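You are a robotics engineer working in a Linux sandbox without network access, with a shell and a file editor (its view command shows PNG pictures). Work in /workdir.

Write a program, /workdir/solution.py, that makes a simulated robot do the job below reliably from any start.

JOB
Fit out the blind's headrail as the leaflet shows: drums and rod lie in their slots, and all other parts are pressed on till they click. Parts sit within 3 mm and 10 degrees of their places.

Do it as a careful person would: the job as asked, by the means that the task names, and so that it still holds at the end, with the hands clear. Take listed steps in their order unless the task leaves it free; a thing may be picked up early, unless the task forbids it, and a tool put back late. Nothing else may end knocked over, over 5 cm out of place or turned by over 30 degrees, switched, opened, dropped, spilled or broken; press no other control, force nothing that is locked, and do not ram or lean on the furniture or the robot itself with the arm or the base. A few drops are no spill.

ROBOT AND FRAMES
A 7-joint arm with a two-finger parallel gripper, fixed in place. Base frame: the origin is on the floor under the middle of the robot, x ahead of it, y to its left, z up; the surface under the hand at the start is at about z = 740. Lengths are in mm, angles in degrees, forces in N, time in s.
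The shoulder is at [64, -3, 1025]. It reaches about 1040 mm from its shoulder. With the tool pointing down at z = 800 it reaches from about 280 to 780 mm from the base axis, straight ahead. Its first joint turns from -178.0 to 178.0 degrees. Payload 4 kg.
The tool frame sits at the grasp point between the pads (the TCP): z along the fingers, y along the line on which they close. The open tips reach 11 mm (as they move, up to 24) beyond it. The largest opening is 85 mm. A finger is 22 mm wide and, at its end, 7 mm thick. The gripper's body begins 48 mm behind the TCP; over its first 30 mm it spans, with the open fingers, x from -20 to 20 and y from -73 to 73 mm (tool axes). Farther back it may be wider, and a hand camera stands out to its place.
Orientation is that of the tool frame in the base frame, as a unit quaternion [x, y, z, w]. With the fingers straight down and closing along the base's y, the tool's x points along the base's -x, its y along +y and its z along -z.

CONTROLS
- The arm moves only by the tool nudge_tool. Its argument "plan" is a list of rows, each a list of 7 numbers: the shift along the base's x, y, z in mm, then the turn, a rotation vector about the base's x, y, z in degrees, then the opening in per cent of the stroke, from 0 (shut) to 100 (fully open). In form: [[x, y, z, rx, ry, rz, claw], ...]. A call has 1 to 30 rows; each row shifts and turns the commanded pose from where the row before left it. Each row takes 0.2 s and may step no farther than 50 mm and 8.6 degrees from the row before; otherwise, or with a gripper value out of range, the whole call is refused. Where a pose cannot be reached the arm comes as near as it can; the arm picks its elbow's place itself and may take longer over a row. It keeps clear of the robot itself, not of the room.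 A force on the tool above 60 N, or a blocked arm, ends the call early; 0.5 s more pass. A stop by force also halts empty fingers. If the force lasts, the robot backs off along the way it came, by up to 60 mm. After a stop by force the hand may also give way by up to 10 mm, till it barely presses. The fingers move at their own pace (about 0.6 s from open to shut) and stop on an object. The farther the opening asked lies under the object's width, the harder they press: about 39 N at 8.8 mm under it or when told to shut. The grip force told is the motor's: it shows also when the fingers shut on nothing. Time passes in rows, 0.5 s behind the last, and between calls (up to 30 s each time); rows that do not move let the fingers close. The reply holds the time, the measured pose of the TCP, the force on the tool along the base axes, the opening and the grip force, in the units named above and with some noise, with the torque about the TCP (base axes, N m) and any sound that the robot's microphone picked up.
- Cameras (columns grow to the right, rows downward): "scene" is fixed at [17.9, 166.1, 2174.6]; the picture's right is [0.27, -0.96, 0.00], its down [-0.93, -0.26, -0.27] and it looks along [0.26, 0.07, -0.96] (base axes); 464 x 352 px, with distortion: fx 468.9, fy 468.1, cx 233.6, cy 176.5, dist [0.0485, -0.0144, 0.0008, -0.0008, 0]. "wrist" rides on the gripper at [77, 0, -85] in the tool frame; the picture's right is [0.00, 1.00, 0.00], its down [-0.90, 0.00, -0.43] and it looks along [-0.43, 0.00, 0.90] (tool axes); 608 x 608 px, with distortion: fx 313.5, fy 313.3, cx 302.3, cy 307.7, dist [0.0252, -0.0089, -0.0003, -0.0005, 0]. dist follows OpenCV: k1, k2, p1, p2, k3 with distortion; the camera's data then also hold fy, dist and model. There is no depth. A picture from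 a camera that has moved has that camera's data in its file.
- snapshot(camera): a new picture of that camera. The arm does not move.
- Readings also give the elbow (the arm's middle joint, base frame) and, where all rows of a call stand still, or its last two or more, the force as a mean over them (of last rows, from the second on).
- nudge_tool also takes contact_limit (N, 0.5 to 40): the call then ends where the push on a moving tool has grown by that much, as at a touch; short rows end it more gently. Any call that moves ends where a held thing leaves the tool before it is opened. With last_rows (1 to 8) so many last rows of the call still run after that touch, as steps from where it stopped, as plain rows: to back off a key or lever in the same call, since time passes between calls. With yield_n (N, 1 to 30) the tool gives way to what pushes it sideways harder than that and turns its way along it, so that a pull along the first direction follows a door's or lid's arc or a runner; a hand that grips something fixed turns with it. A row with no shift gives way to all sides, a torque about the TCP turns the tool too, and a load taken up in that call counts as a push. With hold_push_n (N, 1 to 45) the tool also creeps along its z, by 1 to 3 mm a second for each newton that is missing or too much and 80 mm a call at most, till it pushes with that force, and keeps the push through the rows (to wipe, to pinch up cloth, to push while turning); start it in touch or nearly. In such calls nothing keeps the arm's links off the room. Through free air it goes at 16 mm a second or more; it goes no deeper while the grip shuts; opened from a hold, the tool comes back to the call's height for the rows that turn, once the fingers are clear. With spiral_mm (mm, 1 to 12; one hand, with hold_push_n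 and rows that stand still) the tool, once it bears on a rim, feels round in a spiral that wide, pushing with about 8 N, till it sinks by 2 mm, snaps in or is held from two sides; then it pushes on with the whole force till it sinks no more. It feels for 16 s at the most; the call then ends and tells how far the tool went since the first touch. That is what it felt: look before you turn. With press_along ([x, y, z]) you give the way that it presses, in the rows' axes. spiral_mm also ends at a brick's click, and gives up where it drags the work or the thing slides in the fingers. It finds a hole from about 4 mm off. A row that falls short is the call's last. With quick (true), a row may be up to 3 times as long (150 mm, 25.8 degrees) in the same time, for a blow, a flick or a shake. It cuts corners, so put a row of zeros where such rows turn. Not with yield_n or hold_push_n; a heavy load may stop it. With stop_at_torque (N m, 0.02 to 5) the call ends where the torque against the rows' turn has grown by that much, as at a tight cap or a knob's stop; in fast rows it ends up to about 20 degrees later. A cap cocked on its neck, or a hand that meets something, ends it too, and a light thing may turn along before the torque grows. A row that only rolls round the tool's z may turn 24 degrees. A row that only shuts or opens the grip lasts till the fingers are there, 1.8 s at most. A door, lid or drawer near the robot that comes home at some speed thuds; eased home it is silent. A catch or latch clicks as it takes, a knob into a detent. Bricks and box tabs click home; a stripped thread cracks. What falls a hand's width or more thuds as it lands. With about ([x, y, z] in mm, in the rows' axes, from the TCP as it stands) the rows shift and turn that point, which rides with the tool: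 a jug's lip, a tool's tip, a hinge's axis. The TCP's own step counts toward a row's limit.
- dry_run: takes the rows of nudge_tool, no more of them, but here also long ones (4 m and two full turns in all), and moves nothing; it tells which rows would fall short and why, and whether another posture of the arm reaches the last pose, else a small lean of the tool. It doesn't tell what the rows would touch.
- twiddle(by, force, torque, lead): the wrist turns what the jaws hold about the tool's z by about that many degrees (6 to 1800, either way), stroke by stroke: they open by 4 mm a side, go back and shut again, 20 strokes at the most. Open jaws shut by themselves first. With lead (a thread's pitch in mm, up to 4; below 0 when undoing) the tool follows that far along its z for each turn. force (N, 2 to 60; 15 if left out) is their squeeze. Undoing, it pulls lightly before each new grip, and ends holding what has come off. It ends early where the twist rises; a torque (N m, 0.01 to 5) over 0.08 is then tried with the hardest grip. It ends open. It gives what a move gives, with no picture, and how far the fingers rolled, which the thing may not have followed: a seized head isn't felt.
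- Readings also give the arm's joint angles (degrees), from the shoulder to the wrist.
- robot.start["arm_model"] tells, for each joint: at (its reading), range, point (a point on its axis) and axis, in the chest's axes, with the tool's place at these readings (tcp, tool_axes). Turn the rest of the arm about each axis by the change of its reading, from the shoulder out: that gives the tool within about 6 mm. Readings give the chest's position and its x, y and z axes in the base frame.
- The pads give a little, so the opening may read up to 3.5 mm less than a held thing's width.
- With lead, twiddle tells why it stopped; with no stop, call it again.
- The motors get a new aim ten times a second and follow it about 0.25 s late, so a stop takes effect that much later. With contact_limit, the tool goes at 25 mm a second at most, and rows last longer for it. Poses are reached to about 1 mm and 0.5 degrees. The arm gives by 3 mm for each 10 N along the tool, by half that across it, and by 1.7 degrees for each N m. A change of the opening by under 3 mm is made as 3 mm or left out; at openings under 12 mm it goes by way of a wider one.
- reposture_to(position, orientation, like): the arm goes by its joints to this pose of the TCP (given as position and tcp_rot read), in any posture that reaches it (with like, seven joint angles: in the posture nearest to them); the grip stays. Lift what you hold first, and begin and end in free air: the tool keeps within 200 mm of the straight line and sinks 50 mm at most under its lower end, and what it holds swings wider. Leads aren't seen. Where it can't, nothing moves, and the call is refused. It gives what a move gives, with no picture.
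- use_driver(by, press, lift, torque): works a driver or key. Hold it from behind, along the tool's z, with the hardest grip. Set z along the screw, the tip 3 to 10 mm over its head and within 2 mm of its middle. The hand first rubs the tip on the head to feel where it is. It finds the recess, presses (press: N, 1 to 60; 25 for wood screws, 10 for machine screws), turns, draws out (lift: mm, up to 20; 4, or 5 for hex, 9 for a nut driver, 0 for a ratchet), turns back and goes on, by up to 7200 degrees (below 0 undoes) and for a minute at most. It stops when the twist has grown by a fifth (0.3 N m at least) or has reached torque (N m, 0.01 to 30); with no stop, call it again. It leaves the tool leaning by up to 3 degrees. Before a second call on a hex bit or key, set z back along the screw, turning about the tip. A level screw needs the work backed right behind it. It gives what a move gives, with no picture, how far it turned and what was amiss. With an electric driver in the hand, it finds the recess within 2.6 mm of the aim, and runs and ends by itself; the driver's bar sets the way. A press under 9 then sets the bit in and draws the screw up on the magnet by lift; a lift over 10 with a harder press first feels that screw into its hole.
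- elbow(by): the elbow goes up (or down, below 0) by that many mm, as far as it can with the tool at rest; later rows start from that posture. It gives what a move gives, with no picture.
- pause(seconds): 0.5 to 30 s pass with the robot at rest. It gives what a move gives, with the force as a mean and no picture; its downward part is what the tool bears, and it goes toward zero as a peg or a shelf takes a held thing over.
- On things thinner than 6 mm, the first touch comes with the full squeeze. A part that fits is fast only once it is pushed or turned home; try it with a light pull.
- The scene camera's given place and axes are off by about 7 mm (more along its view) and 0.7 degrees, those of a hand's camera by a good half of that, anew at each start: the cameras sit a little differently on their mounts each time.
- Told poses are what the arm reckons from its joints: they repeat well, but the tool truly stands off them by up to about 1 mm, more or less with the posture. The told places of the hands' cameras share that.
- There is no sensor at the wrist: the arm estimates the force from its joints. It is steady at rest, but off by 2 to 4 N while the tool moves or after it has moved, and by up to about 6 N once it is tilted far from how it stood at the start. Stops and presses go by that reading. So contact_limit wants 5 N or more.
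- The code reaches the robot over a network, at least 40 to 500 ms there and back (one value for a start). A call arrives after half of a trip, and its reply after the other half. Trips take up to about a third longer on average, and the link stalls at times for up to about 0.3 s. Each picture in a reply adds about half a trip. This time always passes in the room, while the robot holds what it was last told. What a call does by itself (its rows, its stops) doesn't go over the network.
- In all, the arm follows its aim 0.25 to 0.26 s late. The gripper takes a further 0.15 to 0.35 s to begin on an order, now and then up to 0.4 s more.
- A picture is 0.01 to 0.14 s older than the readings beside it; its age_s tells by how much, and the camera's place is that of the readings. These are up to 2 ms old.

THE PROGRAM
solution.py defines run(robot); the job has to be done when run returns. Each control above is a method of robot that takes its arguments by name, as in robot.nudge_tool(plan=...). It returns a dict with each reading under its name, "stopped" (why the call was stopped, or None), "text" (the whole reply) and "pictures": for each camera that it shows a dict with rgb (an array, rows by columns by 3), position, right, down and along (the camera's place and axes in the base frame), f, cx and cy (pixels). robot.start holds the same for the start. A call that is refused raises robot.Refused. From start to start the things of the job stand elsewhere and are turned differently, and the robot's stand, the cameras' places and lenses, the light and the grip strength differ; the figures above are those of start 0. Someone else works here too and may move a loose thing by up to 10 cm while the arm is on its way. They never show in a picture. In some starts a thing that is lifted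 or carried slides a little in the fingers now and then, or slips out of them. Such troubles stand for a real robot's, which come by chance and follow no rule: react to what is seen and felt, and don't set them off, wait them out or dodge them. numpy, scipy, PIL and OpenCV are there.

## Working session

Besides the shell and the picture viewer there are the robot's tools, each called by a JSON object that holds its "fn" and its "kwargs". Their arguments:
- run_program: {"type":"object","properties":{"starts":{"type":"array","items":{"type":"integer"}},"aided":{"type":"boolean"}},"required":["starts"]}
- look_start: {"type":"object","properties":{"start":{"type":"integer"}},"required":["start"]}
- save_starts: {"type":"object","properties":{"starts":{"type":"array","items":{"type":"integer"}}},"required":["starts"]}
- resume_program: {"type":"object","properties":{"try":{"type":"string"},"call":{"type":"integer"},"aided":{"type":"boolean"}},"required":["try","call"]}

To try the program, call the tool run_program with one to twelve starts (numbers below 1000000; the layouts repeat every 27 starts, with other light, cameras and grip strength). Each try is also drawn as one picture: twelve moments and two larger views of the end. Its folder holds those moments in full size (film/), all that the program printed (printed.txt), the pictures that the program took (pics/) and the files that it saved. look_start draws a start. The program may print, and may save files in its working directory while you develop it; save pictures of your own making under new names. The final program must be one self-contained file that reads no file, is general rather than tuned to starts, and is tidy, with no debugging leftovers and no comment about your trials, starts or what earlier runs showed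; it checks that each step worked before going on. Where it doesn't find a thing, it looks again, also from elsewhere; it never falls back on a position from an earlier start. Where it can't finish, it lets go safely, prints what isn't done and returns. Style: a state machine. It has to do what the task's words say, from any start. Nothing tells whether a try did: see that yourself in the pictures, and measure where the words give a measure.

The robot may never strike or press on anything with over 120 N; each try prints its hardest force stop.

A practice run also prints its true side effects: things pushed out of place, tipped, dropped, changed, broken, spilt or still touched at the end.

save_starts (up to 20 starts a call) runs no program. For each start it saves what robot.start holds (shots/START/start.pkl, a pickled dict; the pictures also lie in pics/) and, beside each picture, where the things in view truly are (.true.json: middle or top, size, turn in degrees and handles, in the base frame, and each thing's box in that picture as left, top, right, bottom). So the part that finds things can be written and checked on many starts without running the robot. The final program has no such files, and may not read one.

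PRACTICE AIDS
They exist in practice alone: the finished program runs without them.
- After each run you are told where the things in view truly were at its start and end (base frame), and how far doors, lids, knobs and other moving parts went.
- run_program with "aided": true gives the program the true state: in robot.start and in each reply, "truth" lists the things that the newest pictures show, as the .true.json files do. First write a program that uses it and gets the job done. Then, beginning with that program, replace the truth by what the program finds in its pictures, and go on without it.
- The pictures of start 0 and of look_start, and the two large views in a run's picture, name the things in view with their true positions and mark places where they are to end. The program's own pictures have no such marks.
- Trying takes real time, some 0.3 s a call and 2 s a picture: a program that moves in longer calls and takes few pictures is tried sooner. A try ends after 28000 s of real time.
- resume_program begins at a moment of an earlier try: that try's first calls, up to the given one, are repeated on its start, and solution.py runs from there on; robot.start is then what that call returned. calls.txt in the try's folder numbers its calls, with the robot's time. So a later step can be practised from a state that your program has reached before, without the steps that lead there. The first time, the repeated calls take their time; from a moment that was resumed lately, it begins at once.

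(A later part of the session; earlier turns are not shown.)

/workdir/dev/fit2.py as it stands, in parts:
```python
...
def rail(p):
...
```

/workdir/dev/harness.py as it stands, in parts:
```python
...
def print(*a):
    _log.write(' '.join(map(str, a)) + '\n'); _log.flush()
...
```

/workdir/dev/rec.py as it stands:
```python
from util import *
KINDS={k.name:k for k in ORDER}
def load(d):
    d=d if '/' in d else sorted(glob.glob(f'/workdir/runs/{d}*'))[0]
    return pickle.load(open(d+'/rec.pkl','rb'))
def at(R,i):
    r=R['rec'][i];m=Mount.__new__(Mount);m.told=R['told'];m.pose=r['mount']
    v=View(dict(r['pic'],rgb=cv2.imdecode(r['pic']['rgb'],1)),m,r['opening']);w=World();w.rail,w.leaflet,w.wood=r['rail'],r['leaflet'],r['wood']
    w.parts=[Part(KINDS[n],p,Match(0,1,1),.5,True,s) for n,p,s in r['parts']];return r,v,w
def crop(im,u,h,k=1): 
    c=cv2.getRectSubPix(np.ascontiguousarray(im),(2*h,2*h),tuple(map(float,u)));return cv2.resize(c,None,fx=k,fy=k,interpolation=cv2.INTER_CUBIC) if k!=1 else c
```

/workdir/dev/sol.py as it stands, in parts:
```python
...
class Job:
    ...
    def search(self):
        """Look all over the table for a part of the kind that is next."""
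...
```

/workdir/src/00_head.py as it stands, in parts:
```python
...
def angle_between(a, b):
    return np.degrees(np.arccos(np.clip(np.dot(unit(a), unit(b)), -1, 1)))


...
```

```bash
cd /workdir; cat src/60_planner.py; cat dev/harness.py; ls dev runs
```

```text
# ------------------------------------------------------------------------------------ planning

@dataclass(eq=False)
class Grip:
    tool: np.ndarray            # the tool's pose in the part's frame
    width: float
    cost: float
    flat: bool                  # the pads lie on flat faces; in a mere pinch the part may turn


@dataclass(frozen=True)
class Room:
    """How much room a grip is to have, and what it costs to make do with that."""
    slack: float                # how much wider than the part the fingers open
    margin: float               # from the fingers' sides to other things
    under: float                # from their tips down to other things
    cost: float = 0.0


ROOMS = Room(16, 4, 2.5), Room(9, 2, 2, 2.0), Room(6, 1, 1.5, 6.0)
RAIL_ROOMS = Room(6, 2.5, 3.2), Room(6, 1, 3.2, 2.0)
LEAST_ROOM = Room(5, 0.5, 1.2)


@dataclass(eq=False)
class Plan:
    """How to take a part, and the pose to bring it to: its seat, or a place on the table."""
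    part: Part
    grip: Grip
    room: Room
    target: np.ndarray
    seat: tuple = None
    path: list = ()             # of the tool from the grip to the target, if it can go straight
    cost: float = 0.0


def section(shape, axes):
    """Lines through a shape along the y of some axes, a mm apart: their x and z, and the y at
    which they enter and leave."""
    corners = apply(inv(axes), shape.corners)
    low, high = corners.min(0) + 0.4, corners.max(0) - 0.4
    lines = grid(span(low[0], high[0], 1), [0], span(low[2], high[2], 1))
    first, last = np.full(len(lines), np.inf), np.full(len(lines), -np.inf)
    for planes in shape.planes:
        planes = planes @ axes
        rate = np.where(abs(planes[:, 1]) < 1e-9, 1e-9, planes[:, 1])
        reach = -(lines @ planes[:, :3].T + planes[:, 3]) / rate
        enter, leave = reach[:, rate < 0].max(1), reach[:, rate > 0].min(1)
        hit = enter < leave
        first[hit], last[hit] = np.minimum(first, enter)[hit], np.maximum(last, leave)[hit]
    return lines[first < last][:, ::2], first[first < last], last[first < last]


def find_grips(kind, axes, flat):
    """The sound grips on a part with the tool's axes given in its frame, and their mirror images."""
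    lines, first, last = section(kind.shape, axes)
    weight = apply(inv(axes), kind.weight_centre)[::2]
    top, bottom, found = lines[:, 1].min(), lines[:, 1].max(), []
    for x, tip in itertools.product(weight[0] + np.arange(-60, 61, 2),
                                    np.arange(top + 4, min(top + 36, bottom + 5), 1.5)):
        aside, behind = abs(lines[:, 0] - x), tip - lines[:, 1]
        swept, pad = (aside < 12.5) & (behind > -1.5), (aside < 10.5) & (behind > 0.5)
        if pad.sum() < 25:
            continue
        low, high = first[swept].min(), last[swept].max()
        if flat:
            touch = lines[pad & (first < low + 0.2) & (last > high - 0.2)]
            if len(touch) < 25 or norm(touch.std(0)) < 3:
                continue
            cost = max(14 - np.sqrt(len(touch)), 0) / 2 + max(8 - norm(touch.std(0)), 0)
        else:
            sides = lines[pad & (first < low + 0.7)], lines[pad & (last > high - 0.7)]
            if min(map(len, sides)) < 5:
                continue
            touch = np.array([side.mean(0) for side in sides])
            slant = norm(touch[0] - touch[1]) / (high - low)
            if slant > 0.45 or abs(touch[:, 0] - x).max() > 9 or high - low > 68:
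                continue
            cost = 10 * slant + 30 / np.sqrt(pad.sum())
        cost += 0.25 * abs(touch[:, 0].mean() - x) + 0.1 * norm(touch.mean(0) - weight)
        found.append(Grip(axes @ shift(x, (low + high) / 2, tip - tip_depth(high - low)), high - low, cost, flat))
    return found, [Grip(grip.tool @ turn(Z * 180), grip.width, grip.cost, flat) for grip in found]


def grip_axes(axis, angle):
    """Tool axes that close along one of a part's axes and point at an angle round it."""
    closing, along = np.eye(3)[axis], np.eye(3)[axis - 1]
    return turn(closing * angle) @ frame(np.zeros(3), along, np.cross(closing, along))


@functools.lru_cache(maxsize=None)
def flat_grips(kind, axis, angle):
    return find_grips(kind, grip_axes(axis, angle), True)


def turns_left(up):
    """How often a part that rests with this axis up has to be turned over to stand upright."""
    return int((angle_between(up, Z) + 80) // 90)


class Site:
    """The room for the hand round a part in some pose."""

    def __init__(self, world, part, pose):
        self.pose, middle = pose, apply(pose, part.kind.shape.centre)
        self.others = world.heights(middle, 700, 0.5, without=part)
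        self.own = Heights([(part.kind.shape, pose)], middle, 2 * part.kind.shape.radius + 20, 0.5)

    def has_room(self, grip, room):
        """Whether the hand keeps off other things, shut and open."""
        tool = self.pose @ grip.tool
        if not above_table(tool, grip.width):
            return False
        fingers, rest = gripper_skin(round(grip.width + room.slack))
        return (self.others.gap(apply(tool, fingers), room.margin) > room.under
                and self.others.gap(apply(tool, gripper_skin(round(grip.width))[0]), room.margin) > room.under
                and self.others.gap(apply(tool, rest), room.margin + 2) > room.under + 2)

    def admits(self, grip, room):
        """Whether the hand can come down to a grip and shut."""
        return self.has_room(grip, room) and self.own.gap(
            apply(self.pose @ grip.tool, np.vstack(gripper_skin(round(grip.width + room.slack)))), 1) > 1


def above_table(tool, width):
    """Whether the hand keeps off the bare table."""
    fingers, rest = (shape.corners @ tool[2, :3] for shape in (gripper_shape(round(width)), WRIST_AND_CAMERAS))
    return tool[2, 3] + min(fingers.min() - 2, rest.min() - 8) > TABLE


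@dataclass(eq=False)
class Way:
    """Grips with the same axes, for bringing a part to its seat or to a pose on the bare table."""
    cost: float
    grips: list
    pose: np.ndarray
    seat: Site = None
    room: Room = None

    def admits(self, grip):
        return self.seat.admits(grip, self.room) if self.seat else above_table(self.pose @ grip.tool, grip.width)


class Planner:
    """Chooses grips, and places to turn parts over."""

    FITTING = {0: 0, 10: 1, 20: 2, 30: 3}                           # the cost of each lean of the hand
    SHIFTING = {0: 0, 15: 1, 30: 2, 45: 3, 60: 4}
    TURNING = {25: 0, 30: 0.5, 20: 1.5, 60: 1.5, 65: 1.5, 70: 3}
    SWING = 2                                                       # its strain, see straight_carry()
    HANDLING = 10                                                   # the cost of setting a part down once more

    def __init__(self, world, kinematics):
        self.world, self.kinematics = world, kinematics

    def strain(self, tool):
        return self.kinematics.posture(raised(tool, 80), [tool])[1]

    def straight_carry(self, start, end):
        """A straight path up from one pose of the tool and down to another, and its strain.
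        Where there is none, the arm has to swing from one posture into another."""
        lifted = raised(start, 80)
        options = [(path, self.kinematics.posture(lifted, path)[1]) for path in
                   ([start, lifted, *path, end] for path in straight_paths(lifted, raised(end, 80)))]
        path, strain = min(options, key=lambda option: option[1] + 0.01 * len(option[0]))
        return (path, strain) if strain < 1.4 else ([start], self.SWING + max(self.strain(start), self.strain(end)))

    def plans(self, part, seat):
        """Ways to get a part into its seat, or else nearer to that, best first."""
        site = Site(self.world, part, part.pose)
        yield from self.feasible(part, site, seat, [*self.fittings(part, seat), *self.turnings(part)])
        yield from self.feasible(part, site, seat, self.pinches(part))

    def flat_ways(self, part, axis, leans):
        """The lists of grips along one of a part's axes, with the cost of their lean."""
        level = min(range(0, 360, 5), key=lambda angle: (part.pose @ grip_axes(axis, angle))[2, 2])
        for lean in {*leans, *(-lean for lean in leans)} if abs(part.up[axis]) < 0.6 else ():
            for grips in flat_grips(part.kind, axis, (level + lean) % 360):
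                yield leans[abs(lean)], grips

    def fittings(self, part, seat):
        for symmetry in part.kind.symmetries if part.up[2] > 0.8 and not part.rough else ():
            place = Site(self.world, part, self.world.rail @ shift(seat) @ symmetry)
            for axis, room in itertools.product((0, 1), RAIL_ROOMS):
                for cost, grips in self.flat_ways(part, axis, self.FITTING):
                    yield Way(cost + room.cost, [g for g in grips if g.tool[2, 2] < -0.8], place.pose, place, room)

    def turnings(self, part):
        for up in part.kind.ups:
            leans = self.SHIFTING if angle_between(up, part.up) < 50 else self.TURNING
            if turns_left(up) < turns_left(part.up) + (leans is self.SHIFTING):
                for axis in np.flatnonzero(abs(up) < 0.05):
                    for cost, grips in self.flat_ways(part, axis, leans):
                        yield Way(cost + self.HANDLING * (1 + turns_left(up)), grips,
                                  raised(part.kind.resting(up), TABLE))

    def pinches(self, part):
        lowest = apply(part.pose, part.kind.shape.corners)[:, 2].min()
        rest = shift(-part.middle[:2], TABLE - lowest) @ part.pose
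        for yaw, lean in itertools.product(range(0, 180, 15), (0, 15, -15, 30, -30, 50, -50)):
            tool = turn(Z * yaw) @ turn(Y * (180 + lean))
            for grips in find_grips(part.kind, inv(shift(-part.pose[:3, 3]) @ part.pose) @ tool, False):
                yield Way(abs(lean) / 15, grips, rest)

    def feasible(self, part, site, seat, ways):
        """A plan for each way that has a grip with room at both ends and is in reach, best first."""
        options = [(way.cost + grip.cost + room.cost, way, grip, room)
                   for way in ways for grip in way.grips for room in ROOMS]
        settled, waiting = set(), []
        for cost, way, grip, room in sorted(options, key=lambda option: option[0]):
            while waiting and waiting[0].cost < cost:
                yield waiting.pop(0)
            if way not in settled and way.admits(grip) and site.admits(grip, room):
                settled.add(way)
                if max(self.strain(place.pose @ grip.tool) for place in (site, way.seat) if place) > 1.6:
                    continue
                target = way.pose if way.seat else self.free_place(part, grip, way.pose)
                if target is not None:
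                    path, strain = self.straight_carry(part.pose @ grip.tool, target @ grip.tool)
                    waiting.append(Plan(part, grip, room, target, way.seat and seat, path, cost + 3 * strain))
                    waiting.sort(key=lambda plan: plan.cost)
        yield from waiting

    def still_suits(self, plan, grip):
        """Whether a part that is held like this can go to the plan's target."""
        tool, part = plan.target @ grip.tool, plan.part
        if self.strain(tool) > 2:
            return False
        if plan.seat:
            return tool[2, 2] < -0.8 and Site(self.world, part, plan.target).has_room(grip, LEAST_ROOM)
        things = self.world.heights(tool[:3, 3], 800, 2, without=part, floor=TABLE - 20)
        hand = apply(tool, np.vstack(gripper_skin(round(grip.width + ROOMS[0].slack))))
        return (above_table(raised(tool, 1.5), grip.width) and things.gap(hand, 4) > 2 and
                (part.kind is ROD or things.gap(apply(plan.target, part.kind.shape.skin(6)), 6) > 0))

    def set_down(self, part, grip):
        """A plan for leaving a part that is in the fingers on the table, or None."""
        def cost(up):
            return 60 * turns_left(up) + angle_between(up, -grip.tool[:3, 2])

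        for up in sorted(part.kind.ups, key=cost):
            rest = raised(part.kind.resting(up), TABLE)
            if above_table(rest @ grip.tool, grip.width) or part.kind is ROD:
                target = self.free_place(part, grip, rest)
                if target is not None:
                    return Plan(part, grip, ROOMS[0], target)
        return None

    def sidestep(self, part):
        """The small level step that takes a part farthest from anything that it could catch on."""
        things = self.world.heights(part.middle, 160, 0.5, without=part)
        outline = apply(part.pose, part.kind.shape.skin(3))
        steps = grid((0, -2.5, 2.5), (0, -2.5, 2.5), [0])
        return steps[np.argmax([min(things.elbow_room(outline + step).min(), 4) for step in steps])][:2]

    def next_grips(self, kind, rest):
        """The best grips for turning over a part that rests like this on a bare table."""
        found = []
        for way in self.turnings(Part(kind, rest)):
            if turns_left(way.pose[2, :3]) < turns_left(rest[2, :3]):
                found += [min(((way.cost + grip.cost, grip) for grip in way.grips if way.admits(grip)
                               and above_table(rest @ grip.tool, grip.width)),
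                              key=lambda option: option[0], default=(np.inf, None))]
        return [grip for cost, grip in sorted(found, key=lambda option: option[0])[:2] if grip]

    def free_place(self, part, grip, rest):
        """A pose on the table where the hand can leave a part and take it up again, or None."""
        rail = self.world.rail
        if part.kind is ROD:
            return rail @ shift(ROD_STORE) @ turn(Z * 180 * (part.pose[:3, 0] @ rail[:3, 0] < 0))
        things = self.world.heights(rail[:3, 3], 1800, 3, without=part, floor=TABLE - 20)
        spots = self.world.ground()
        free = things.elbow_room(spots)
        cost = (0.04 * norm(spots - part.middle, axis=1) - np.minimum(free, 80)
                + 0.15 * np.maximum(abs(norm(spots[:, :2], axis=1) - 550) - 100, 0))

        def suits(pose, grip):
            tool = pose @ grip.tool
            hand = apply(tool, np.vstack(gripper_skin(round(grip.width + ROOMS[0].slack))))
            return self.kinematics.within_reach(tool) and things.gap(hand, 12) > 12 and self.strain(tool) < 0.6

        onward, tried, found = self.next_grips(part.kind, rest), [], []
        heading = (part.pose @ grip.tool)[:3, 1]
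        for spot in spots[[k for k in np.argsort(cost) if free[k] > 45]]:
            if len(tried) < 60 and len(found) < 40 and all(norm(spot - other) > 35 for other in tried):
                tried.append(spot)
                poses = [shift(spot[:2], 0) @ turn(Z * yaw) @ rest for yaw in range(0, 360, 20)]
                for pose in sorted(poses, key=lambda pose: -(pose @ grip.tool)[:3, 1] @ heading):
                    if suits(pose, grip) and (not onward or any(suits(pose, other) for other in onward)):
                        if self.straight_carry(part.pose @ grip.tool, pose @ grip.tool)[1] < 0.9:
                            return pose
                        found.append(pose)
        return found[0] if found else None


# ---- development harness
import pickle, time, builtins
np.set_printoptions(precision=2, suppress=True, linewidth=200)
_log = open('log.txt', 'w'); _rec = []; _job = [None]; _t = [0]
def print(*a):
    _log.write(' '.join(map(str, a)) + '\n'); _log.flush()
def _f(v): return '[' + ' '.join('%.1f' % x for x in v) + ']'
class _Robot:
    def __init__(s, r): s.r, s.start, s.Refused, s.n, s.pics = r, r.start, r.Refused, 0, 0
    def call(s, name, k):
        s.n += 1
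        try: r = getattr(s.r, name)(**k)
        except s.Refused as e: print('    REFUSED', name, e, _f(k.get('position', [])), _f(k.get('like', [])), 'from', _f(_job[0].arm.joints)); raise
        _t[0] = r.get('t', _t[0])
        if name == 'snapshot':
            j = _job[0]; w = j.world
            _rec.append(dict(pic=r['pictures'][k['camera']], truth=r.get('truth'), opening=j.arm.opening, mount=j.arm.mount.pose.copy(), state=j._state, rail=w.rail, leaflet=w.leaflet, wood=w.wood,
                             parts=[(p.kind.name, p.pose, p.seat) for p in w.parts], held=j.held, kind=j.kind and j.kind.name, seat=j.seat, n=s.n))
            print('    pic', len(_rec) - 1)
        else:
            what = _f(np.sum(k['plan'], 0)[:6]) + ' c%.0f' % k['plan'][-1][6] if name == 'nudge_tool' else name[:4]
            heard = [l for l in r['text'].split('\n') if 'heard' in l]
            print('    %d %s -> %s F%s o%.1f' % (s.n, what, _f(r['position']), _f(r.get('mean force', r['force'])), r['opening']), (r['stopped'] or '')[:90], *heard)
        return r
    def __getattr__(s, name): return lambda **k: s.call(name, k)
def _wrap(name):
    f = getattr(Job, name)
    def g(self):
        self._state = name; t = time.process_time()
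        print(name.upper(), 't=%.0f' % _t[0], self.kind.name if self.kind else '', self.seat or '')
        r = f(self)
        if name == 'approach':
            p = self.plan; T = self.part.pose @ p.grip.tool
            print('  plan', 'seat' if p.seat else 'table', 'axis', _f(p.grip.tool[:3, 1]), 'lean %.0f>%.0f' % (angle_between(T[:3, 2], -Z), angle_between((p.target @ p.grip.tool)[:3, 2], -Z)), 'tip', _f(apply(p.grip.tool, [0, 0, tip_depth(p.grip.width)])), 'w%.1f' % p.grip.width, 'slack', p.room.slack, 'flat' if p.grip.flat else 'PINCH', 'edges %.2f' % self.part.match.edges, 'path', len(p.path))
        if time.process_time() - t > 5: print('  cpu %.0f' % (time.process_time() - t))
        return r
    setattr(Job, name, g)
for _s in State:
    if hasattr(Job, _s.value): _wrap(_s.value)
_hp = Evidence.held_part
def _tr(self, part, *a, **k):
    p = _hp(self, part, *a, **k); T = inv(self.view.tool)
    print('  track', _f(difference(T @ part.pose, T @ p.pose)), 'edges %.2f colour %.2f' % (p.match.edges, p.match.colour)); return p
Evidence.held_part = _tr
_ras = Job.rail_as_seen
def _rs(self, *a, **k):
    r = _ras(self, *a, **k); S = shift(self.seat)
    print('  rail', _f(difference(S, inv(self.world.rail) @ r @ S))); return r
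Job.rail_as_seen = _rs
_fit = fit
def fit(views, shape, pose, spread, *a, **k):
    r = _fit(views, shape, pose, spread, *a, **k)
    if _job[0]._state in ('verify', 'inspect') and shape is not RAIL: print('  verify', _f(difference(pose, r[0])), 'support %.2f' % r[1].mean(), len(r[1]))
    return r
def run(robot):
    import traceback
    job = _job[0] = Job(_Robot(robot)); job._state = ''
    try: job.run()
    except Exception: print(traceback.format_exc()); builtins.print(traceback.format_exc()[-600:])
    finally:
        for r in _rec: r['pic'] = dict(r['pic'], rgb=cv2.imencode('.png', np.asarray(r['pic']['rgb'], np.uint8))[1])
        pickle.dump(dict(rec=_rec, told=job.arm.mount.told, start={k: v for k, v in robot.start.items() if k != 'pictures'}), open('rec.pkl', 'wb'))
        builtins.print('left', len(job.world.open_seats()), 'troubles', sum(job.troubles.values()), 'cpu %.0f' % time.process_time())
dev:
build.py
collect.py
drift.py
fit0.py
fit1.py
fit2.py
fit3.py
fit4.py
harness.py
lab.py
lab2.py
lg.sh
rec.py
settle.py
show.py
slides.sh
sol.py
t1.py
t10.py
t11.py
t12.py
t13.py
t14.py
t15.py
t16.py
t17.py
t18.py
t19.py
t2.py
t20.py
t21.py
t22.py
t23.py
t24.py
t25.py
t26.py
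t27.py
t28.py
t29.py
t3.py
t30.py
t31.py
t32.py
t33.py
t34.py
t35.py
t4.py
t5.py
t6.py
t7.py
t8.py
t9.py
tr.sh
tru.py
util.py

runs:
002_start1
004_start4
005_start4
006_start4
007_start0
007_start1
008_start10
008_start13
008_start16
008_start19
008_start2
008_start20
008_start23
008_start25
008_start5
008_start7
009_start0
010_start0
011_start0
012_start0
013_start0
014_start0
015_start0
016_start0
017_start1
017_start2
017_start3
018_start1
018_start2
018_start3
018_start6
019_start109
019_start111
019_start112
019_start113
019_start114
019_start115
019_start116
019_start117
```

```bash
cd /workdir; cat dev/lg.sh dev/tr.sh dev/t35.py; grep -n "tilt rod" runs/019_start112/log.txt | head -60; ls runs/019_start112
```

```text
#!/bin/bash
# brief log: no call lines except stops / sounds
f=$(ls -d /workdir/runs/$1*/log.txt | head -1)
awk '/^    [0-9]+ /{ if ($0 ~ /heard|stopped|left/ && $0 !~ /changed by as much/) print; next } /^    pic/{printf "[p%s]", $2; next} /^CHOOSE|cpu/{next} {print}' $f | cut -c1-${2:-170}
#!/bin/bash
# troubles only, with line numbers
for f in /workdir/runs/$1*/log.txt; do echo "== $f" | sed 's/.workdir.runs.//'; awk '/^    pic/{p=$2} /^[A-Z_]+ t=/{s=$1" "$2} /^[a-z]+( [a-z]+)?: |^Not done|Error/{k=$0; if (k==last) n++; else { if (n) print "   (x" n+1 ")"; n=0; print NR, "p" p, s, substr($0,1,110)}; last=k} END{if (n) print "   (x" n+1 ")"}' $f; done
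# insertions: attempts, and where the hand ended relative to the first attempt (tool axes)
from rec import *
import re
for d in sorted(glob.glob('/workdir/runs/'+sys.argv[1]+'*')):
    R=load(d);L=open(d+'/log.txt').read().split('\n');pic=0;out=[]
    for n,l in enumerate(L):
        if l.startswith('    pic'): pic=int(l.split()[1])
        if l.startswith('INSERT'):
            r,v,w=at(R,pic);T=v.tool;B=[]
            for m in L[n+1:]:
                if not re.match(r'    \d+ \[',m): break
                B.append(m)
            f=lambda s: np.array(s.split(),float)
            rows=[(f(re.search(r'\[(.*?)\]',m)[1]),f(re.search(r'-> \[(.*?)\]',m)[1]),f(re.search(r'F\[(.*?)\]',m)[1]),m) for m in B]
            tries=1+sum(x[0][2]==5 for x in rows);k=[x for x in rows if 'snap' in x[3]]
            last=k[0] if k else min(rows,key=lambda x:x[1][2])
            held=R['rec'][pic+1]['held'] if R['rec'][pic+1]['held'] is not None else r['held']
            ax=np.c_[unit(T[:3,0]*[1,1,0]),unit(T[:3,1]*[1,1,0])]
            e=(last[1]-rows[0][1])@ax
            along='x' if abs(T[:3,0]@w.rail[:3,0])>.7 else 'y'
            out.append('%s%s%s %s%s'%(r['kind'].split()[1][:2],along,'' if tries==1 else '*%d'%tries,'%.1f,%.1f'%tuple(e),' F%.0f,%.0f'%tuple(last[2]@ax) if k else ''))
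    print(d[-3:],' | '.join(out))
482:EXAMINE t=708 tilt rod (-12.5, 0, 36.5)
490:CHOOSE t=727 tilt rod (-12.5, 0, 36.5)
491:APPROACH t=727 tilt rod (-12.5, 0, 36.5)
496:GRASP t=737 tilt rod (-12.5, 0, 36.5)
504:CARRY t=748 tilt rod (-12.5, 0, 36.5)
508:LINE_UP t=750 tilt rod (-12.5, 0, 36.5)
518:tilt rod: it has moved in the fingers
519:RECOVER t=756 tilt rod (-12.5, 0, 36.5)
523:CARRY t=759 tilt rod (-12.5, 0, 36.5)
529:tilt rod: the hand cannot get to where it is to go
530:RECOVER t=766 tilt rod (-12.5, 0, 36.5)
534:CARRY t=767 tilt rod (-12.5, 0, 36.5)
549:tilt rod: it keeps moving in the fingers
550:RECOVER t=780 tilt rod (-12.5, 0, 36.5)
554:CARRY t=782 tilt rod (-12.5, 0, 36.5)
567:tilt rod: it keeps moving in the fingers
568:RECOVER t=791 tilt rod (-12.5, 0, 36.5)
572:CARRY t=792 tilt rod (-12.5, 0, 36.5)
585:tilt rod: it keeps moving in the fingers
586:RECOVER t=801 tilt rod (-12.5, 0, 36.5)
590:CARRY t=803 tilt rod (-12.5, 0, 36.5)
603:tilt rod: it keeps moving in the fingers
604:RECOVER t=811 tilt rod (-12.5, 0, 36.5)
608:CARRY t=813 tilt rod (-12.5, 0, 36.5)
621:tilt rod: it keeps moving in the fingers
622:RECOVER t=822 tilt rod (-12.5, 0, 36.5)
626:CARRY t=824 tilt rod (-12.5, 0, 36.5)
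636:SET_DOWN t=830 tilt rod (-12.5, 0, 36.5)
644:CHOOSE t=842 tilt rod (-12.5, 0, 36.5)
645:EXAMINE t=842 tilt rod (-12.5, 0, 36.5)
652:CHOOSE t=854 tilt rod (-12.5, 0, 36.5)
653:APPROACH t=854 tilt rod (-12.5, 0, 36.5)
658:GRASP t=862 tilt rod (-12.5, 0, 36.5)
666:CARRY t=873 tilt rod (-12.5, 0, 36.5)
670:LINE_UP t=875 tilt rod (-12.5, 0, 36.5)
682:INSERT t=884 tilt rod (-12.5, 0, 36.5)
688:VERIFY t=894 tilt rod (-12.5, 0, 36.5)
700:CHOOSE t=908 tilt rod (-12.5, 0, 36.5)
calls.txt
film
film.png
log.txt
pics
printed.txt
rec.pkl
solution.py
```

```bash
cd /workdir/dev; for s in 109 111 112 113 115 116 117; do echo == $s; python3 t35.py 019_start$s; done 2>&1 | cut -c1-200
```

```text
== 109
109 cry -0.1,0.3 F-6,-1 | cry 0.4,0.6 F-7,0 | cry 0.4,0.6 F-7,-3 | gey -1.1,-0.6 F-7,1 | loy*2 -1.3,-0.8 F6,3 | dry 0.2,-0.4 | dry -0.0,-0.1 | dry -0.3,0.4 | rox -0.4,-0.4 | clx 0.2,0.4 F1,-4 | clx -0
== 111
111 cry 0.3,-0.2 F-4,4 | cry 0.1,0.1 F-4,2 | cry -0.1,-0.3 F-4,1 | gey -0.9,0.7 F0,-4 | loy*4 -1.3,1.2 F-2,2 | dry 0.5,-0.1 | dry 1.5,-0.4 | dry 0.3,-0.1 | rox -0.0,-0.3 | clx 1.0,0.4 F-2,-2 | clx 0.3
== 112
112 cry -0.8,-0.3 F-7,-1 | cry*2 -0.9,0.1 F-4,-2 | cry -0.8,-0.1 F-5,-3 | gey*2 -1.5,-0.6 F-5,0 | loy*4 -1.1,-0.9 F5,2 | dry -0.2,-0.9 | dry 0.5,-0.4 | dry 0.4,0.5 | rox 0.1,0.2 | clx 1.2,-0.3 F-1,-5 
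== 113
113 cry 0.2,0.0 F4,-5 | cry -0.1,-0.0 F-3,2 | cry -0.7,-0.2 F-4,1 | gey -0.1,0.5 F3,-4 | loy*4 -2.0,1.2 F-3,4 | dry -0.2,-0.1 | dry 0.2,-0.2 | dry -0.3,0.1 | rox -0.2,-0.0 | clx 1.3,0.3 F-4,-4 | clx 0
== 115
115 cry 0.0,-0.1 F-6,1 | cry 0.8,-1.3 F-7,-3 | cry 1.0,-1.0 F-7,-3 | gey -0.6,0.8 F3,0 | loy -0.4,-1.3 F5,2 | dry 0.2,0.3 | dry 0.0,-0.5 | dry*2 -0.3,-1.6 | rox 0.2,0.4 | clx -0.2,0.5 F1,-5 | clx -0.1
== 116
116 cry -0.1,-0.1 F-4,-1 | cry*2 -0.8,-1.1 F-4,-4 | cry -0.1,-1.3 F-6,-5 | gey*2 -1.0,-0.4 F-4,1 | loy*2 -1.9,0.2 F-2,-3 | dry*2 0.0,-1.1 | dry -0.2,-0.1 | dry -0.2,-0.1 | rox -0.3,-0.3 | clx 0.8,-0.2
== 117
117 cry -0.1,-0.5 F-6,2 | cry*2 -1.1,0.6 F-4,1 | cry*2 -0.9,0.1 F-5,-2 | gey*2 -1.1,-0.2 F-5,4 | loy*2 -0.8,-0.6 F8,3 | dry 0.8,0.1 | dry 0.4,0.1 | dry 0.3,0.0 | rox 0.1,-0.4 | clx 0.6,0.0 F-3,-4 | cl
```

```bash
cd /workdir; sed -n 496,645p runs/019_start112/log.txt | cut -c1-170; cd dev; python3 t35.py 019_start1 2>&1 | cut -c1-460
```

```text
GRASP t=737 tilt rod (-12.5, 0, 36.5)
    342 [-0.4 1.2 0.0 0.1 0.1 -0.0] c26 -> [602.5 -57.4 837.8] F[0.9 0.1 -0.6] o22.4 
    343 [-0.0 -0.2 -46.1 0.0 0.0 -0.1] c26 -> [602.7 -58.0 792.3] F[0.4 0.0 0.2] o22.4 
    344 [-0.1 -0.0 -13.5 -0.0 0.1 -0.0] c26 -> [602.5 -57.7 778.5] F[0.0 0.8 1.3] o22.4 
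    345 [0.0 0.0 0.0 0.0 0.0 0.0] c0 -> [602.5 -57.8 778.3] F[0.1 0.8 1.3] o6.1 
    346 [0.0 0.0 3.0 0.0 0.0 0.0] c0 -> [603.1 -58.4 780.7] F[0.1 0.8 -0.2] o6.1 
    347 [0.0 0.0 3.0 0.0 0.0 0.0] c0 -> [602.8 -57.9 783.8] F[0.4 0.5 -1.3] o6.1 
    348 [0.0 0.0 53.8 0.0 0.0 0.0] c0 -> [602.6 -57.5 838.9] F[1.1 -0.6 -0.4] o6.1 
CARRY t=748 tilt rod (-12.5, 0, 36.5)
    349 [-107.0 12.6 12.0 0.0 0.1 -0.1] c0 -> [494.9 -44.7 849.9] F[0.1 0.3 -1.3] o6.1 
    pic 63
  track [0.0 0.0 -0.1 -0.0 0.0 0.0] edges 0.67 colour -0.25
LINE_UP t=750 tilt rod (-12.5, 0, 36.5)
    351 [0.6 -0.4 0.0 -0.1 -0.0 -0.1] c0 -> [496.0 -45.7 850.6] F[0.0 0.1 -1.2] o6.1 
    352 [-0.1 0.2 -17.0 -0.1 0.0 -0.0] c0 -> [496.1 -45.6 833.5] F[-0.4 -0.2 -1.0] o6.1 
    pic 64
  track [-0.0 0.0 -0.1 0.0 -0.0 -0.0] edges 0.68 colour -0.09
  rail [-0.4 -0.5 -0.4 0.0 0.0 -0.0]
    354 [-0.6 0.6 0.0 -0.0 -0.0 -0.1] c0 -> [495.3 -44.9 833.4] F[-0.4 -0.5 -0.9] o6.1 
    355 [-0.0 0.0 -0.3 -0.0 0.0 -0.1] c0 -> [495.4 -44.8 832.8] F[0.1 0.0 -1.5] o6.1 
    pic 65
  track [-10.2 -0.1 -2.0 -0.0 -8.4 -0.0] edges 0.74 colour -0.22
tilt rod: it has moved in the fingers
RECOVER t=756 tilt rod (-12.5, 0, 36.5)
    357 [0.0 0.0 46.5 0.0 0.0 0.0] c0 -> [495.3 -44.9 879.6] F[0.1 0.7 -1.9] o6.1 
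    pic 66
  track [-0.1 -0.0 0.1 -0.0 0.0 0.0] edges 0.71 colour -0.19
CARRY t=759 tilt rod (-12.5, 0, 36.5)
    359 [0.3 2.3 -34.8 -8.4 -0.1 0.2] c0 -> [495.8 -42.1 845.0] F[0.9 2.3 0.7] o6.1 
    pic 67
  track [-0.0 0.0 0.0 0.0 0.0 -0.1] edges 0.66 colour -0.15
    361 [107.0 -12.6 -6.1 -0.0 0.1 -0.1] c0 -> [548.6 -45.9 833.5] F[-18.1 -6.7 1.9] o11.2 stopped in row 6: the arm was blocked; the commanded pose is now the measured o
    362 [0.0 0.0 0.0 0.0 0.0 0.0] c0 -> [558.7 -41.6 834.4] F[-8.8 -3.8 1.2] o6.1 
tilt rod: the hand cannot get to where it is to go
RECOVER t=766 tilt rod (-12.5, 0, 36.5)
    363 [0.0 0.0 10.2 0.0 0.0 0.0] c0 -> [558.9 -41.3 845.2] F[-0.6 0.6 -2.2] o6.1 
    pic 68
  track [0.1 0.3 -0.1 -0.0 0.1 0.2] edges 0.81 colour 0.52
CARRY t=767 tilt rod (-12.5, 0, 36.5)
    365 [51.0 -10.4 -5.4 -2.9 -8.8 -0.4] c0 -> [609.7 -51.6 839.9] F[0.6 -0.7 0.0] o6.1 
    366 repo -> [609.9 -29.4 903.3] F[0.9 0.3 -0.5] o6.1 
    367 repo -> [602.2 -55.0 838.1] F[-0.2 0.3 -1.0] o6.1 
    pic 69
  track [-0.0 -0.0 0.0 -0.0 0.1 0.1] edges 0.77 colour 0.56
    369 [-0.1 0.0 0.0 -0.0 0.0 0.1] c0 -> [602.2 -54.9 838.2] F[-0.2 0.2 -1.2] o6.1 
    pic 70
  track [-0.0 0.0 0.1 0.0 0.1 0.0] edges 0.79 colour 0.56
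    371 [0.2 -0.0 0.2 0.0 -0.1 -0.0] c0 -> [603.0 -54.3 839.0] F[0.0 0.4 -1.4] o6.1 
    pic 71
  track [-0.1 0.0 0.1 0.0 0.1 0.0] edges 0.78 colour 0.51
    373 [-0.1 -0.2 -0.1 0.0 -0.1 -0.0] c0 -> [603.0 -54.4 839.0] F[0.0 0.4 -1.1] o6.1 
    pic 72
  track [-0.1 0.0 0.1 0.0 0.0 0.0] edges 0.77 colour 0.54
tilt rod: it keeps moving in the fingers
RECOVER t=780 tilt rod (-12.5, 0, 36.5)
    375 [0.0 0.0 0.0 0.0 0.0 0.0] c0 -> [603.0 -54.4 839.0] F[-0.0 0.4 -1.2] o6.1 
    pic 73
  track [-0.1 0.0 0.1 0.0 0.0 -0.0] edges 0.78 colour 0.53
CARRY t=782 tilt rod (-12.5, 0, 36.5)
    377 [-0.1 -0.3 -0.1 0.0 -0.1 -0.0] c0 -> [602.2 -55.2 838.9] F[0.4 0.4 -0.4] o6.1 
    pic 74
  track [-0.1 -0.0 0.1 0.0 0.0 -0.0] edges 0.78 colour 0.51
    379 [0.2 0.1 -0.0 -0.1 0.2 -0.0] c0 -> [602.9 -55.7 838.2] F[0.1 -0.2 0.2] o6.1 
    pic 75
  track [-0.1 -0.0 0.1 0.0 0.0 0.0] edges 0.78 colour 0.51
    381 [-0.0 0.2 0.2 0.1 0.0 -0.0] c0 -> [603.5 -54.9 839.0] F[-0.2 -0.6 0.9] o6.1 
    pic 76
  track [-0.1 0.0 0.1 0.0 0.0 0.0] edges 0.78 colour 0.54
    383 [-0.2 -0.0 -0.1 0.1 0.0 -0.0] c0 -> [602.8 -55.1 839.4] F[1.1 0.0 -0.1] o6.1 
    pic 77
  track [-0.1 0.0 0.1 0.0 0.0 0.0] edges 0.78 colour 0.50
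tilt rod: it keeps moving in the fingers
RECOVER t=791 tilt rod (-12.5, 0, 36.5)
    385 [0.0 0.0 0.0 0.0 0.0 0.0] c0 -> [602.9 -55.1 838.7] F[1.0 -0.2 -0.3] o6.1 
    pic 78
  track [-0.1 0.0 0.1 0.0 0.0 0.0] edges 0.78 colour 0.54
CARRY t=792 tilt rod (-12.5, 0, 36.5)
    387 [-0.0 0.1 -0.1 0.1 0.0 -0.0] c0 -> [602.8 -55.2 838.3] F[0.4 0.1 0.2] o6.1 
    pic 79
  track [-0.1 0.0 0.1 0.0 0.0 0.0] edges 0.79 colour 0.59
    389 [-0.0 0.1 0.1 -0.1 -0.1 0.0] c0 -> [602.9 -55.2 838.3] F[0.5 0.1 0.4] o6.1 
    pic 80
  track [-0.1 0.0 0.1 0.0 0.0 -0.0] edges 0.79 colour 0.54
    391 [-0.0 0.1 0.1 -0.1 -0.1 0.0] c0 -> [602.9 -55.1 839.0] F[-0.8 0.5 0.1] o6.1 
    pic 81
  track [-0.1 -0.0 0.1 0.0 0.0 -0.0] edges 0.77 colour 0.55
    393 [-0.0 0.1 -0.1 0.0 0.1 -0.0] c0 -> [602.9 -55.1 839.0] F[-0.7 0.5 0.1] o6.1 
    pic 82
  track [-0.0 -0.0 0.0 0.0 0.1 -0.0] edges 0.78 colour 0.56
tilt rod: it keeps moving in the fingers
RECOVER t=801 tilt rod (-12.5, 0, 36.5)
    395 [0.0 0.0 0.0 0.0 0.0 0.0] c0 -> [602.9 -55.1 839.0] F[-0.7 0.5 0.0] o6.1 
    pic 83
  track [-0.0 0.0 0.0 0.0 0.1 0.0] edges 0.78 colour 0.54
CARRY t=803 tilt rod (-12.5, 0, 36.5)
    397 [-0.1 0.1 -0.1 0.1 0.1 -0.0] c0 -> [602.9 -55.1 839.0] F[-0.7 0.4 0.1] o6.1 
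    pic 84
  track [-0.0 -0.0 0.0 0.0 0.1 -0.0] edges 0.77 colour 0.56
    399 [-0.0 0.1 -0.1 0.0 0.1 -0.0] c0 -> [602.2 -54.6 838.9] F[0.2 0.8 -0.3] o6.1 
    pic 85
  track [-0.0 -0.0 0.0 -0.0 0.1 0.0] edges 0.79 colour 0.55
    401 [0.2 -0.1 -0.0 0.0 0.1 -0.0] c0 -> [602.9 -54.7 838.7] F[0.2 0.3 -1.3] o6.1 
    pic 86
  track [-0.1 0.0 0.1 0.0 0.0 0.0] edges 0.78 colour 0.56
    403 [-0.0 -0.1 0.0 -0.0 -0.0 0.1] c0 -> [602.9 -54.7 838.6] F[0.0 0.3 -1.4] o6.1 
    pic 87
  track [-0.0 0.0 0.1 0.0 0.0 0.0] edges 0.77 colour 0.59
tilt rod: it keeps moving in the fingers
RECOVER t=811 tilt rod (-12.5, 0, 36.5)
    405 [0.0 0.0 0.0 0.0 0.0 0.0] c0 -> [602.9 -54.7 838.6] F[0.1 0.3 -1.4] o6.1 
    pic 88
  track [-0.0 -0.0 0.1 0.0 0.0 0.0] edges 0.76 colour 0.57
CARRY t=813 tilt rod (-12.5, 0, 36.5)
    407 [-0.1 -0.1 0.1 -0.1 -0.0 0.1] c0 -> [602.9 -54.7 838.6] F[0.2 0.4 -1.3] o6.1 
    pic 89
  track [-0.1 0.0 0.1 0.0 0.0 0.0] edges 0.78 colour 0.56
    409 [-0.0 -0.1 0.0 -0.0 -0.0 0.1] c0 -> [603.0 -54.8 839.1] F[0.8 0.7 -1.8] o6.1 
    pic 90
  track [-0.0 0.0 0.0 0.0 0.0 -0.0] edges 0.78 colour 0.57
    411 [-0.1 -0.0 -0.1 -0.1 -0.0 -0.1] c0 -> [602.9 -54.8 838.8] F[0.7 0.7 -1.7] o6.1 
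    pic 91
  track [-0.0 -0.0 0.1 0.0 0.0 0.0] edges 0.78 colour 0.55
    413 [-0.0 -0.0 -0.0 -0.1 -0.0 -0.1] c0 -> [602.9 -54.8 838.8] F[0.7 0.7 -1.7] o6.1 
    pic 92
  track [-0.0 -0.0 0.1 0.0 0.0 0.0] edges 0.79 colour 0.54
tilt rod: it keeps moving in the fingers
RECOVER t=822 tilt rod (-12.5, 0, 36.5)
    415 [0.0 0.0 0.0 0.0 0.0 0.0] c0 -> [602.9 -54.8 838.8] F[0.7 0.8 -1.8] o6.1 
    pic 93
  track [-0.0 -0.0 0.0 0.0 0.1 -0.0] edges 0.78 colour 0.53
CARRY t=824 tilt rod (-12.5, 0, 36.5)
    417 [-0.1 -0.1 -0.0 -0.1 -0.0 -0.1] c0 -> [602.9 -54.8 838.4] F[0.1 0.8 -2.0] o6.1 
    pic 94
  track [-0.0 -0.0 0.0 0.0 0.1 0.0] edges 0.77 colour 0.55
    419 [-0.0 -0.0 0.1 -0.1 -0.0 0.1] c0 -> [602.9 -54.8 838.4] F[0.0 0.7 -1.8] o6.1 
    pic 95
  track [-0.0 0.0 0.0 0.0 0.1 -0.0] edges 0.76 colour 0.56
    421 [-0.0 -0.0 0.1 -0.1 -0.0 0.1] c0 -> [602.2 -54.8 839.3] F[0.2 -0.1 -1.4] o6.1 
    pic 96
  track [-0.0 -0.0 0.1 0.0 0.0 0.0] edges 0.78 colour 0.52
SET_DOWN t=830 tilt rod (-12.5, 0, 36.5)
    423 [0.2 -0.0 0.0 0.0 -0.0 -0.0] c0 -> [602.2 -54.8 839.2] F[0.2 0.0 -1.4] o6.1 
    424 [0.2 -0.0 -58.4 0.0 -0.0 -0.0] c0 -> [602.6 -55.1 780.3] F[2.0 -0.3 1.9] o6.1 
    425 [0.1 0.1 -7.4 -0.1 0.0 -0.0] c0 -> [602.9 -54.9 775.6] F[-0.4 -1.1 5.0] o6.1 
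    426 [0.0 0.0 0.0 0.0 0.0 0.0] c26 -> [602.8 -54.8 775.6] F[1.0 -0.7 1.4] o22.1 
    427 [0.0 0.0 10.0 0.0 0.0 0.0] c26 -> [602.9 -55.2 782.7] F[0.3 0.4 0.7] o22.1 
    428 [0.0 0.0 55.1 0.0 0.0 0.0] c26 -> [602.7 -55.2 837.7] F[-0.2 1.1 0.6] o22.1 
    pic 97
CHOOSE t=842 tilt rod (-12.5, 0, 36.5)
EXAMINE t=842 tilt rod (-12.5, 0, 36.5)
109 cry -0.1,0.3 F-6,-1 | cry 0.4,0.6 F-7,0 | cry 0.4,0.6 F-7,-3 | gey -1.1,-0.6 F-7,1 | loy*2 -1.3,-0.8 F6,3 | dry 0.2,-0.4 | dry -0.0,-0.1 | dry -0.3,0.4 | rox -0.4,-0.4 | clx 0.2,0.4 F1,-4 | clx -0.1,0.7 F1,-3 | clx -1.0,0.7 F3,-5 | bry 0.3,0.4 F-7,1 | bry -0.3,-0.4 F3,4 | hox -0.8,0.3 F-1,-6 | hox*2 -1.2,-0.1 F1,-4 | hox -0.6,0.2 F2,-6
111 cry 0.3,-0.2 F-4,4 | cry 0.1,0.1 F-4,2 | cry -0.1,-0.3 F-4,1 | gey -0.9,0.7 F0,-4 | loy*4 -1.3,1.2 F-2,2 | dry 0.5,-0.1 | dry 1.5,-0.4 | dry 0.3,-0.1 | rox -0.0,-0.3 | clx 1.0,0.4 F-2,-2 | clx 0.3,0.5 F0,-2 | clx -0.4,1.1 F0,-2 | bry -0.3,1.5 F3,-5 | bry -0.4,0.7 F-6,3 | hox -0.5,0.2 F-6,-5 | hox -0.3,0.3 F-5,-1 | hox*6 -1.4,-0.3 F-1,-1
112 cry -0.8,-0.3 F-7,-1 | cry*2 -0.9,0.1 F-4,-2 | cry -0.8,-0.1 F-5,-3 | gey*2 -1.5,-0.6 F-5,0 | loy*4 -1.1,-0.9 F5,2 | dry -0.2,-0.9 | dry 0.5,-0.4 | dry 0.4,0.5 | rox 0.1,0.2 | clx 1.2,-0.3 F-1,-5 | clx 0.0,-0.1 F-0,-3 | clx 0.4,-0.3 F1,-4 | bry -0.3,-0.3 F-8,3 | bry 0.3,-0.1 F5,6 | hox 0.5,-0.5 F-1,-5 | hox -0.2,-0.6 F2,-7 | hox*6 -1.1,0.4 F3,-5
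113 cry 0.2,0.0 F4,-5 | cry -0.1,-0.0 F-3,2 | cry -0.7,-0.2 F-4,1 | gey -0.1,0.5 F3,-4 | loy*4 -2.0,1.2 F-3,4 | dry -0.2,-0.1 | dry 0.2,-0.2 | dry -0.3,0.1 | rox -0.2,-0.0 | clx 1.3,0.3 F-4,-4 | clx 0.6,0.8 F-0,-3 | clx -0.4,0.5 F-0,-5 | bry -0.6,0.5 F5,-6 | bry 0.1,1.0 F-4,0 | hox -0.5,0.2 F-5,-4 | hox*6 -1.1,0.1 F-3,-3 | hox*7 -1.6,0.1 | hox*3 -1.2,0.0 F-2,-4
114 cry*3 1.1,-0.2 F-5,2 | cry 0.6,0.4 F-6,1
115 cry 0.0,-0.1 F-6,1 | cry 0.8,-1.3 F-7,-3 | cry 1.0,-1.0 F-7,-3 | gey -0.6,0.8 F3,0 | loy -0.4,-1.3 F5,2 | dry 0.2,0.3 | dry 0.0,-0.5 | dry*2 -0.3,-1.6 | rox 0.2,0.4 | clx -0.2,0.5 F1,-5 | clx -0.1,-0.0 F1,-4 | clx 0.2,0.8 F4,-5 | bry -0.4,-1.0 F-8,-1 | bry 0.3,-0.2 F-9,-6 | hox 0.7,-0.1 F-1,-7 | hox*2 -0.9,-0.8 F2,-6 | hox 0.5,-0.2 F4,-6
116 cry -0.1,-0.1 F-4,-1 | cry*2 -0.8,-1.1 F-4,-4 | cry -0.1,-1.3 F-6,-5 | gey*2 -1.0,-0.4 F-4,1 | loy*2 -1.9,0.2 F-2,-3 | dry*2 0.0,-1.1 | dry -0.2,-0.1 | dry -0.2,-0.1 | rox -0.3,-0.3 | clx 0.8,-0.2 F1,-1 | clx 0.1,-0.8 F-1,4 | clx 0.1,-0.6 F-2,3 | bry -0.6,-1.4 F-8,0 | bry -0.1,0.0 F2,4 | hox 0.8,-0.4 F-0,-5 | hox -0.8,-0.6 F1,-5 | hox*2 -1.2,0.4 F-5,6
117 cry -0.1,-0.5 F-6,2 | cry*2 -1.1,0.6 F-4,1 | cry*2 -0.9,0.1 F-5,-2 | gey*2 -1.1,-0.2 F-5,4 | loy*2 -0.8,-0.6 F8,3 | dry 0.8,0.1 | dry 0.4,0.1 | dry 0.3,0.0 | rox 0.1,-0.4 | clx 0.6,0.0 F-3,-4 | clx 0.7,-0.4 F2,4 | clx -0.3,0.6 F-1,-3 | bry -0.3,-0.8 F-8,4 | bry -0.5,0.5 F-10,-4 | hox -0.8,0.2 F-3,-6 | hox -0.7,0.4 F-1,-4 | hox*6 -2.1,-0.4 F1,-6
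```

```bash
cd /workdir/dev; cat rec.py; cat > t36.py <<'E'
# cumulative in-hand corrections between grasp and insert, per kind; rail corrections in tool axes
from rec import *
import re,collections
S=collections.defaultdict(list)
for d in sorted(glob.glob('/workdir/runs/019*')):
    R=load(d);pic=0
    for l in open(d+'/log.txt'):
        if l.startswith('    pic'): pic=int(l.split()[1])
        if l.startswith('GRASP'): tr=[];ra=[]
        if l.startswith('  track'): tr.append(np.array(re.search(r'\[(.*?)\]',l)[1].split(),float))
        if l.startswith('  rail'): ra.append(np.array(re.search(r'\[(.*?)\]',l)[1].split(),float))
        if l.startswith('INSERT') and ra:
            r,v,w=at(R,pic);e=v.tool[:3,:3].T@w.rail[:3,:3]@ra[-1][:3]
            S[r['kind']].append(np.r_[np.sum(tr,0)[[0,2,4]],e, angle_between(v.tool[:3,2],-Z)])
for k,v in S.items():
    v=np.array(v);print(k,len(v),'track x,z,pitch | rail in tool axes | lean',np.median(v,0),'sd',1.48*np.median(abs(v-np.median(v,0)),0))
R=load('019_start112');print(R['rec'][65]['truth'][:3])
E
python3 t36.py
```

```text
from util import *
KINDS={k.name:k for k in ORDER}
def load(d):
    d=d if '/' in d else sorted(glob.glob(f'/workdir/runs/{d}*'))[0]
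    return pickle.load(open(d+'/rec.pkl','rb'))
def at(R,i):
    r=R['rec'][i];m=Mount.__new__(Mount);m.told=R['told'];m.pose=r['mount']
    v=View(dict(r['pic'],rgb=cv2.imdecode(r['pic']['rgb'],1)),m,r['opening']);w=World();w.rail,w.leaflet,w.wood=r['rail'],r['leaflet'],r['wood']
    w.parts=[Part(KINDS[n],p,Match(0,1,1),.5,True,s) for n,p,s in r['parts']];return r,v,w
def crop(im,u,h,k=1): 
    c=cv2.getRectSubPix(np.ascontiguousarray(im),(2*h,2*h),tuple(map(float,u)));return cv2.resize(c,None,fx=k,fy=k,interpolation=cv2.INTER_CUBIC) if k!=1 else c
drum cradle 23 track x,z,pitch | rail in tool axes | lean [-0.3  -0.2  -0.1  -0.3   0.1   0.5   0.41] sd [0.44 0.44 0.3  0.29 0.29 0.28 0.18]
tilt gear 7 track x,z,pitch | rail in tool axes | lean [-0.6   0.1   0.   -0.1   0.2   0.4   0.38] sd [0.44 0.89 0.3  0.29 0.3  0.14 0.27]
cord lock 7 track x,z,pitch | rail in tool axes | lean [-0.9   0.7  -0.2   0.2   0.1   0.39  0.37] sd [0.44 0.59 0.15 0.44 0.6  0.3  0.28]
ladder drum 21 track x,z,pitch | rail in tool axes | lean [-0.2  -0.6   0.3  -0.19 -0.1   0.5   1.16] sd [0.74 1.18 0.74 0.28 0.44 0.3  1.45]
tilt rod 7 track x,z,pitch | rail in tool axes | lean [ 0.   -0.2   0.   -0.59  0.1   0.2   0.26] sd [0.   0.3  0.15 0.45 0.45 0.14 0.17]
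drum clip 21 track x,z,pitch | rail in tool axes | lean [ 0.8   0.4   2.7  -0.01  0.    0.21  2.75] sd [0.44 0.44 0.59 0.19 0.29 0.27 0.46]
end brace 14 track x,z,pitch | rail in tool axes | lean [-0.1   0.1   0.3  -0.15  0.1   0.65  0.46] sd [0.3  0.3  0.37 0.29 0.59 0.22 0.2 ]
valance hook 22 track x,z,pitch | rail in tool axes | lean [-0.5   0.25 -0.2  -0.   -0.2   0.1   0.43] sd [0.44 0.52 0.44 0.28 0.3  0.29 0.22]
[{'name': 'ladder drum', 'centre': [495.0, 75.0, 780.0], 'size': [38.0, 27.0, 27.0], 'yaw': -90.0, 'tilt': 0, 'foot_top_z': [766.0, 793.0]}, {'name': 'ladder drum', 'centre': [496.0, -234.0, 780.0], 'size': [38.0, 27.0, 27.0], 'yaw': 90.0, 'tilt': 0, 'foot_top_z': [766.0, 793.0]}, {'name': 'ladder drum', 'centre': [496.0, -80.0, 780.0], 'size': [38.0, 27.0, 27.0], 'yaw': 90.0, 'tilt': 0, 'foot_top_z': [766.0, 793.0]}]
```

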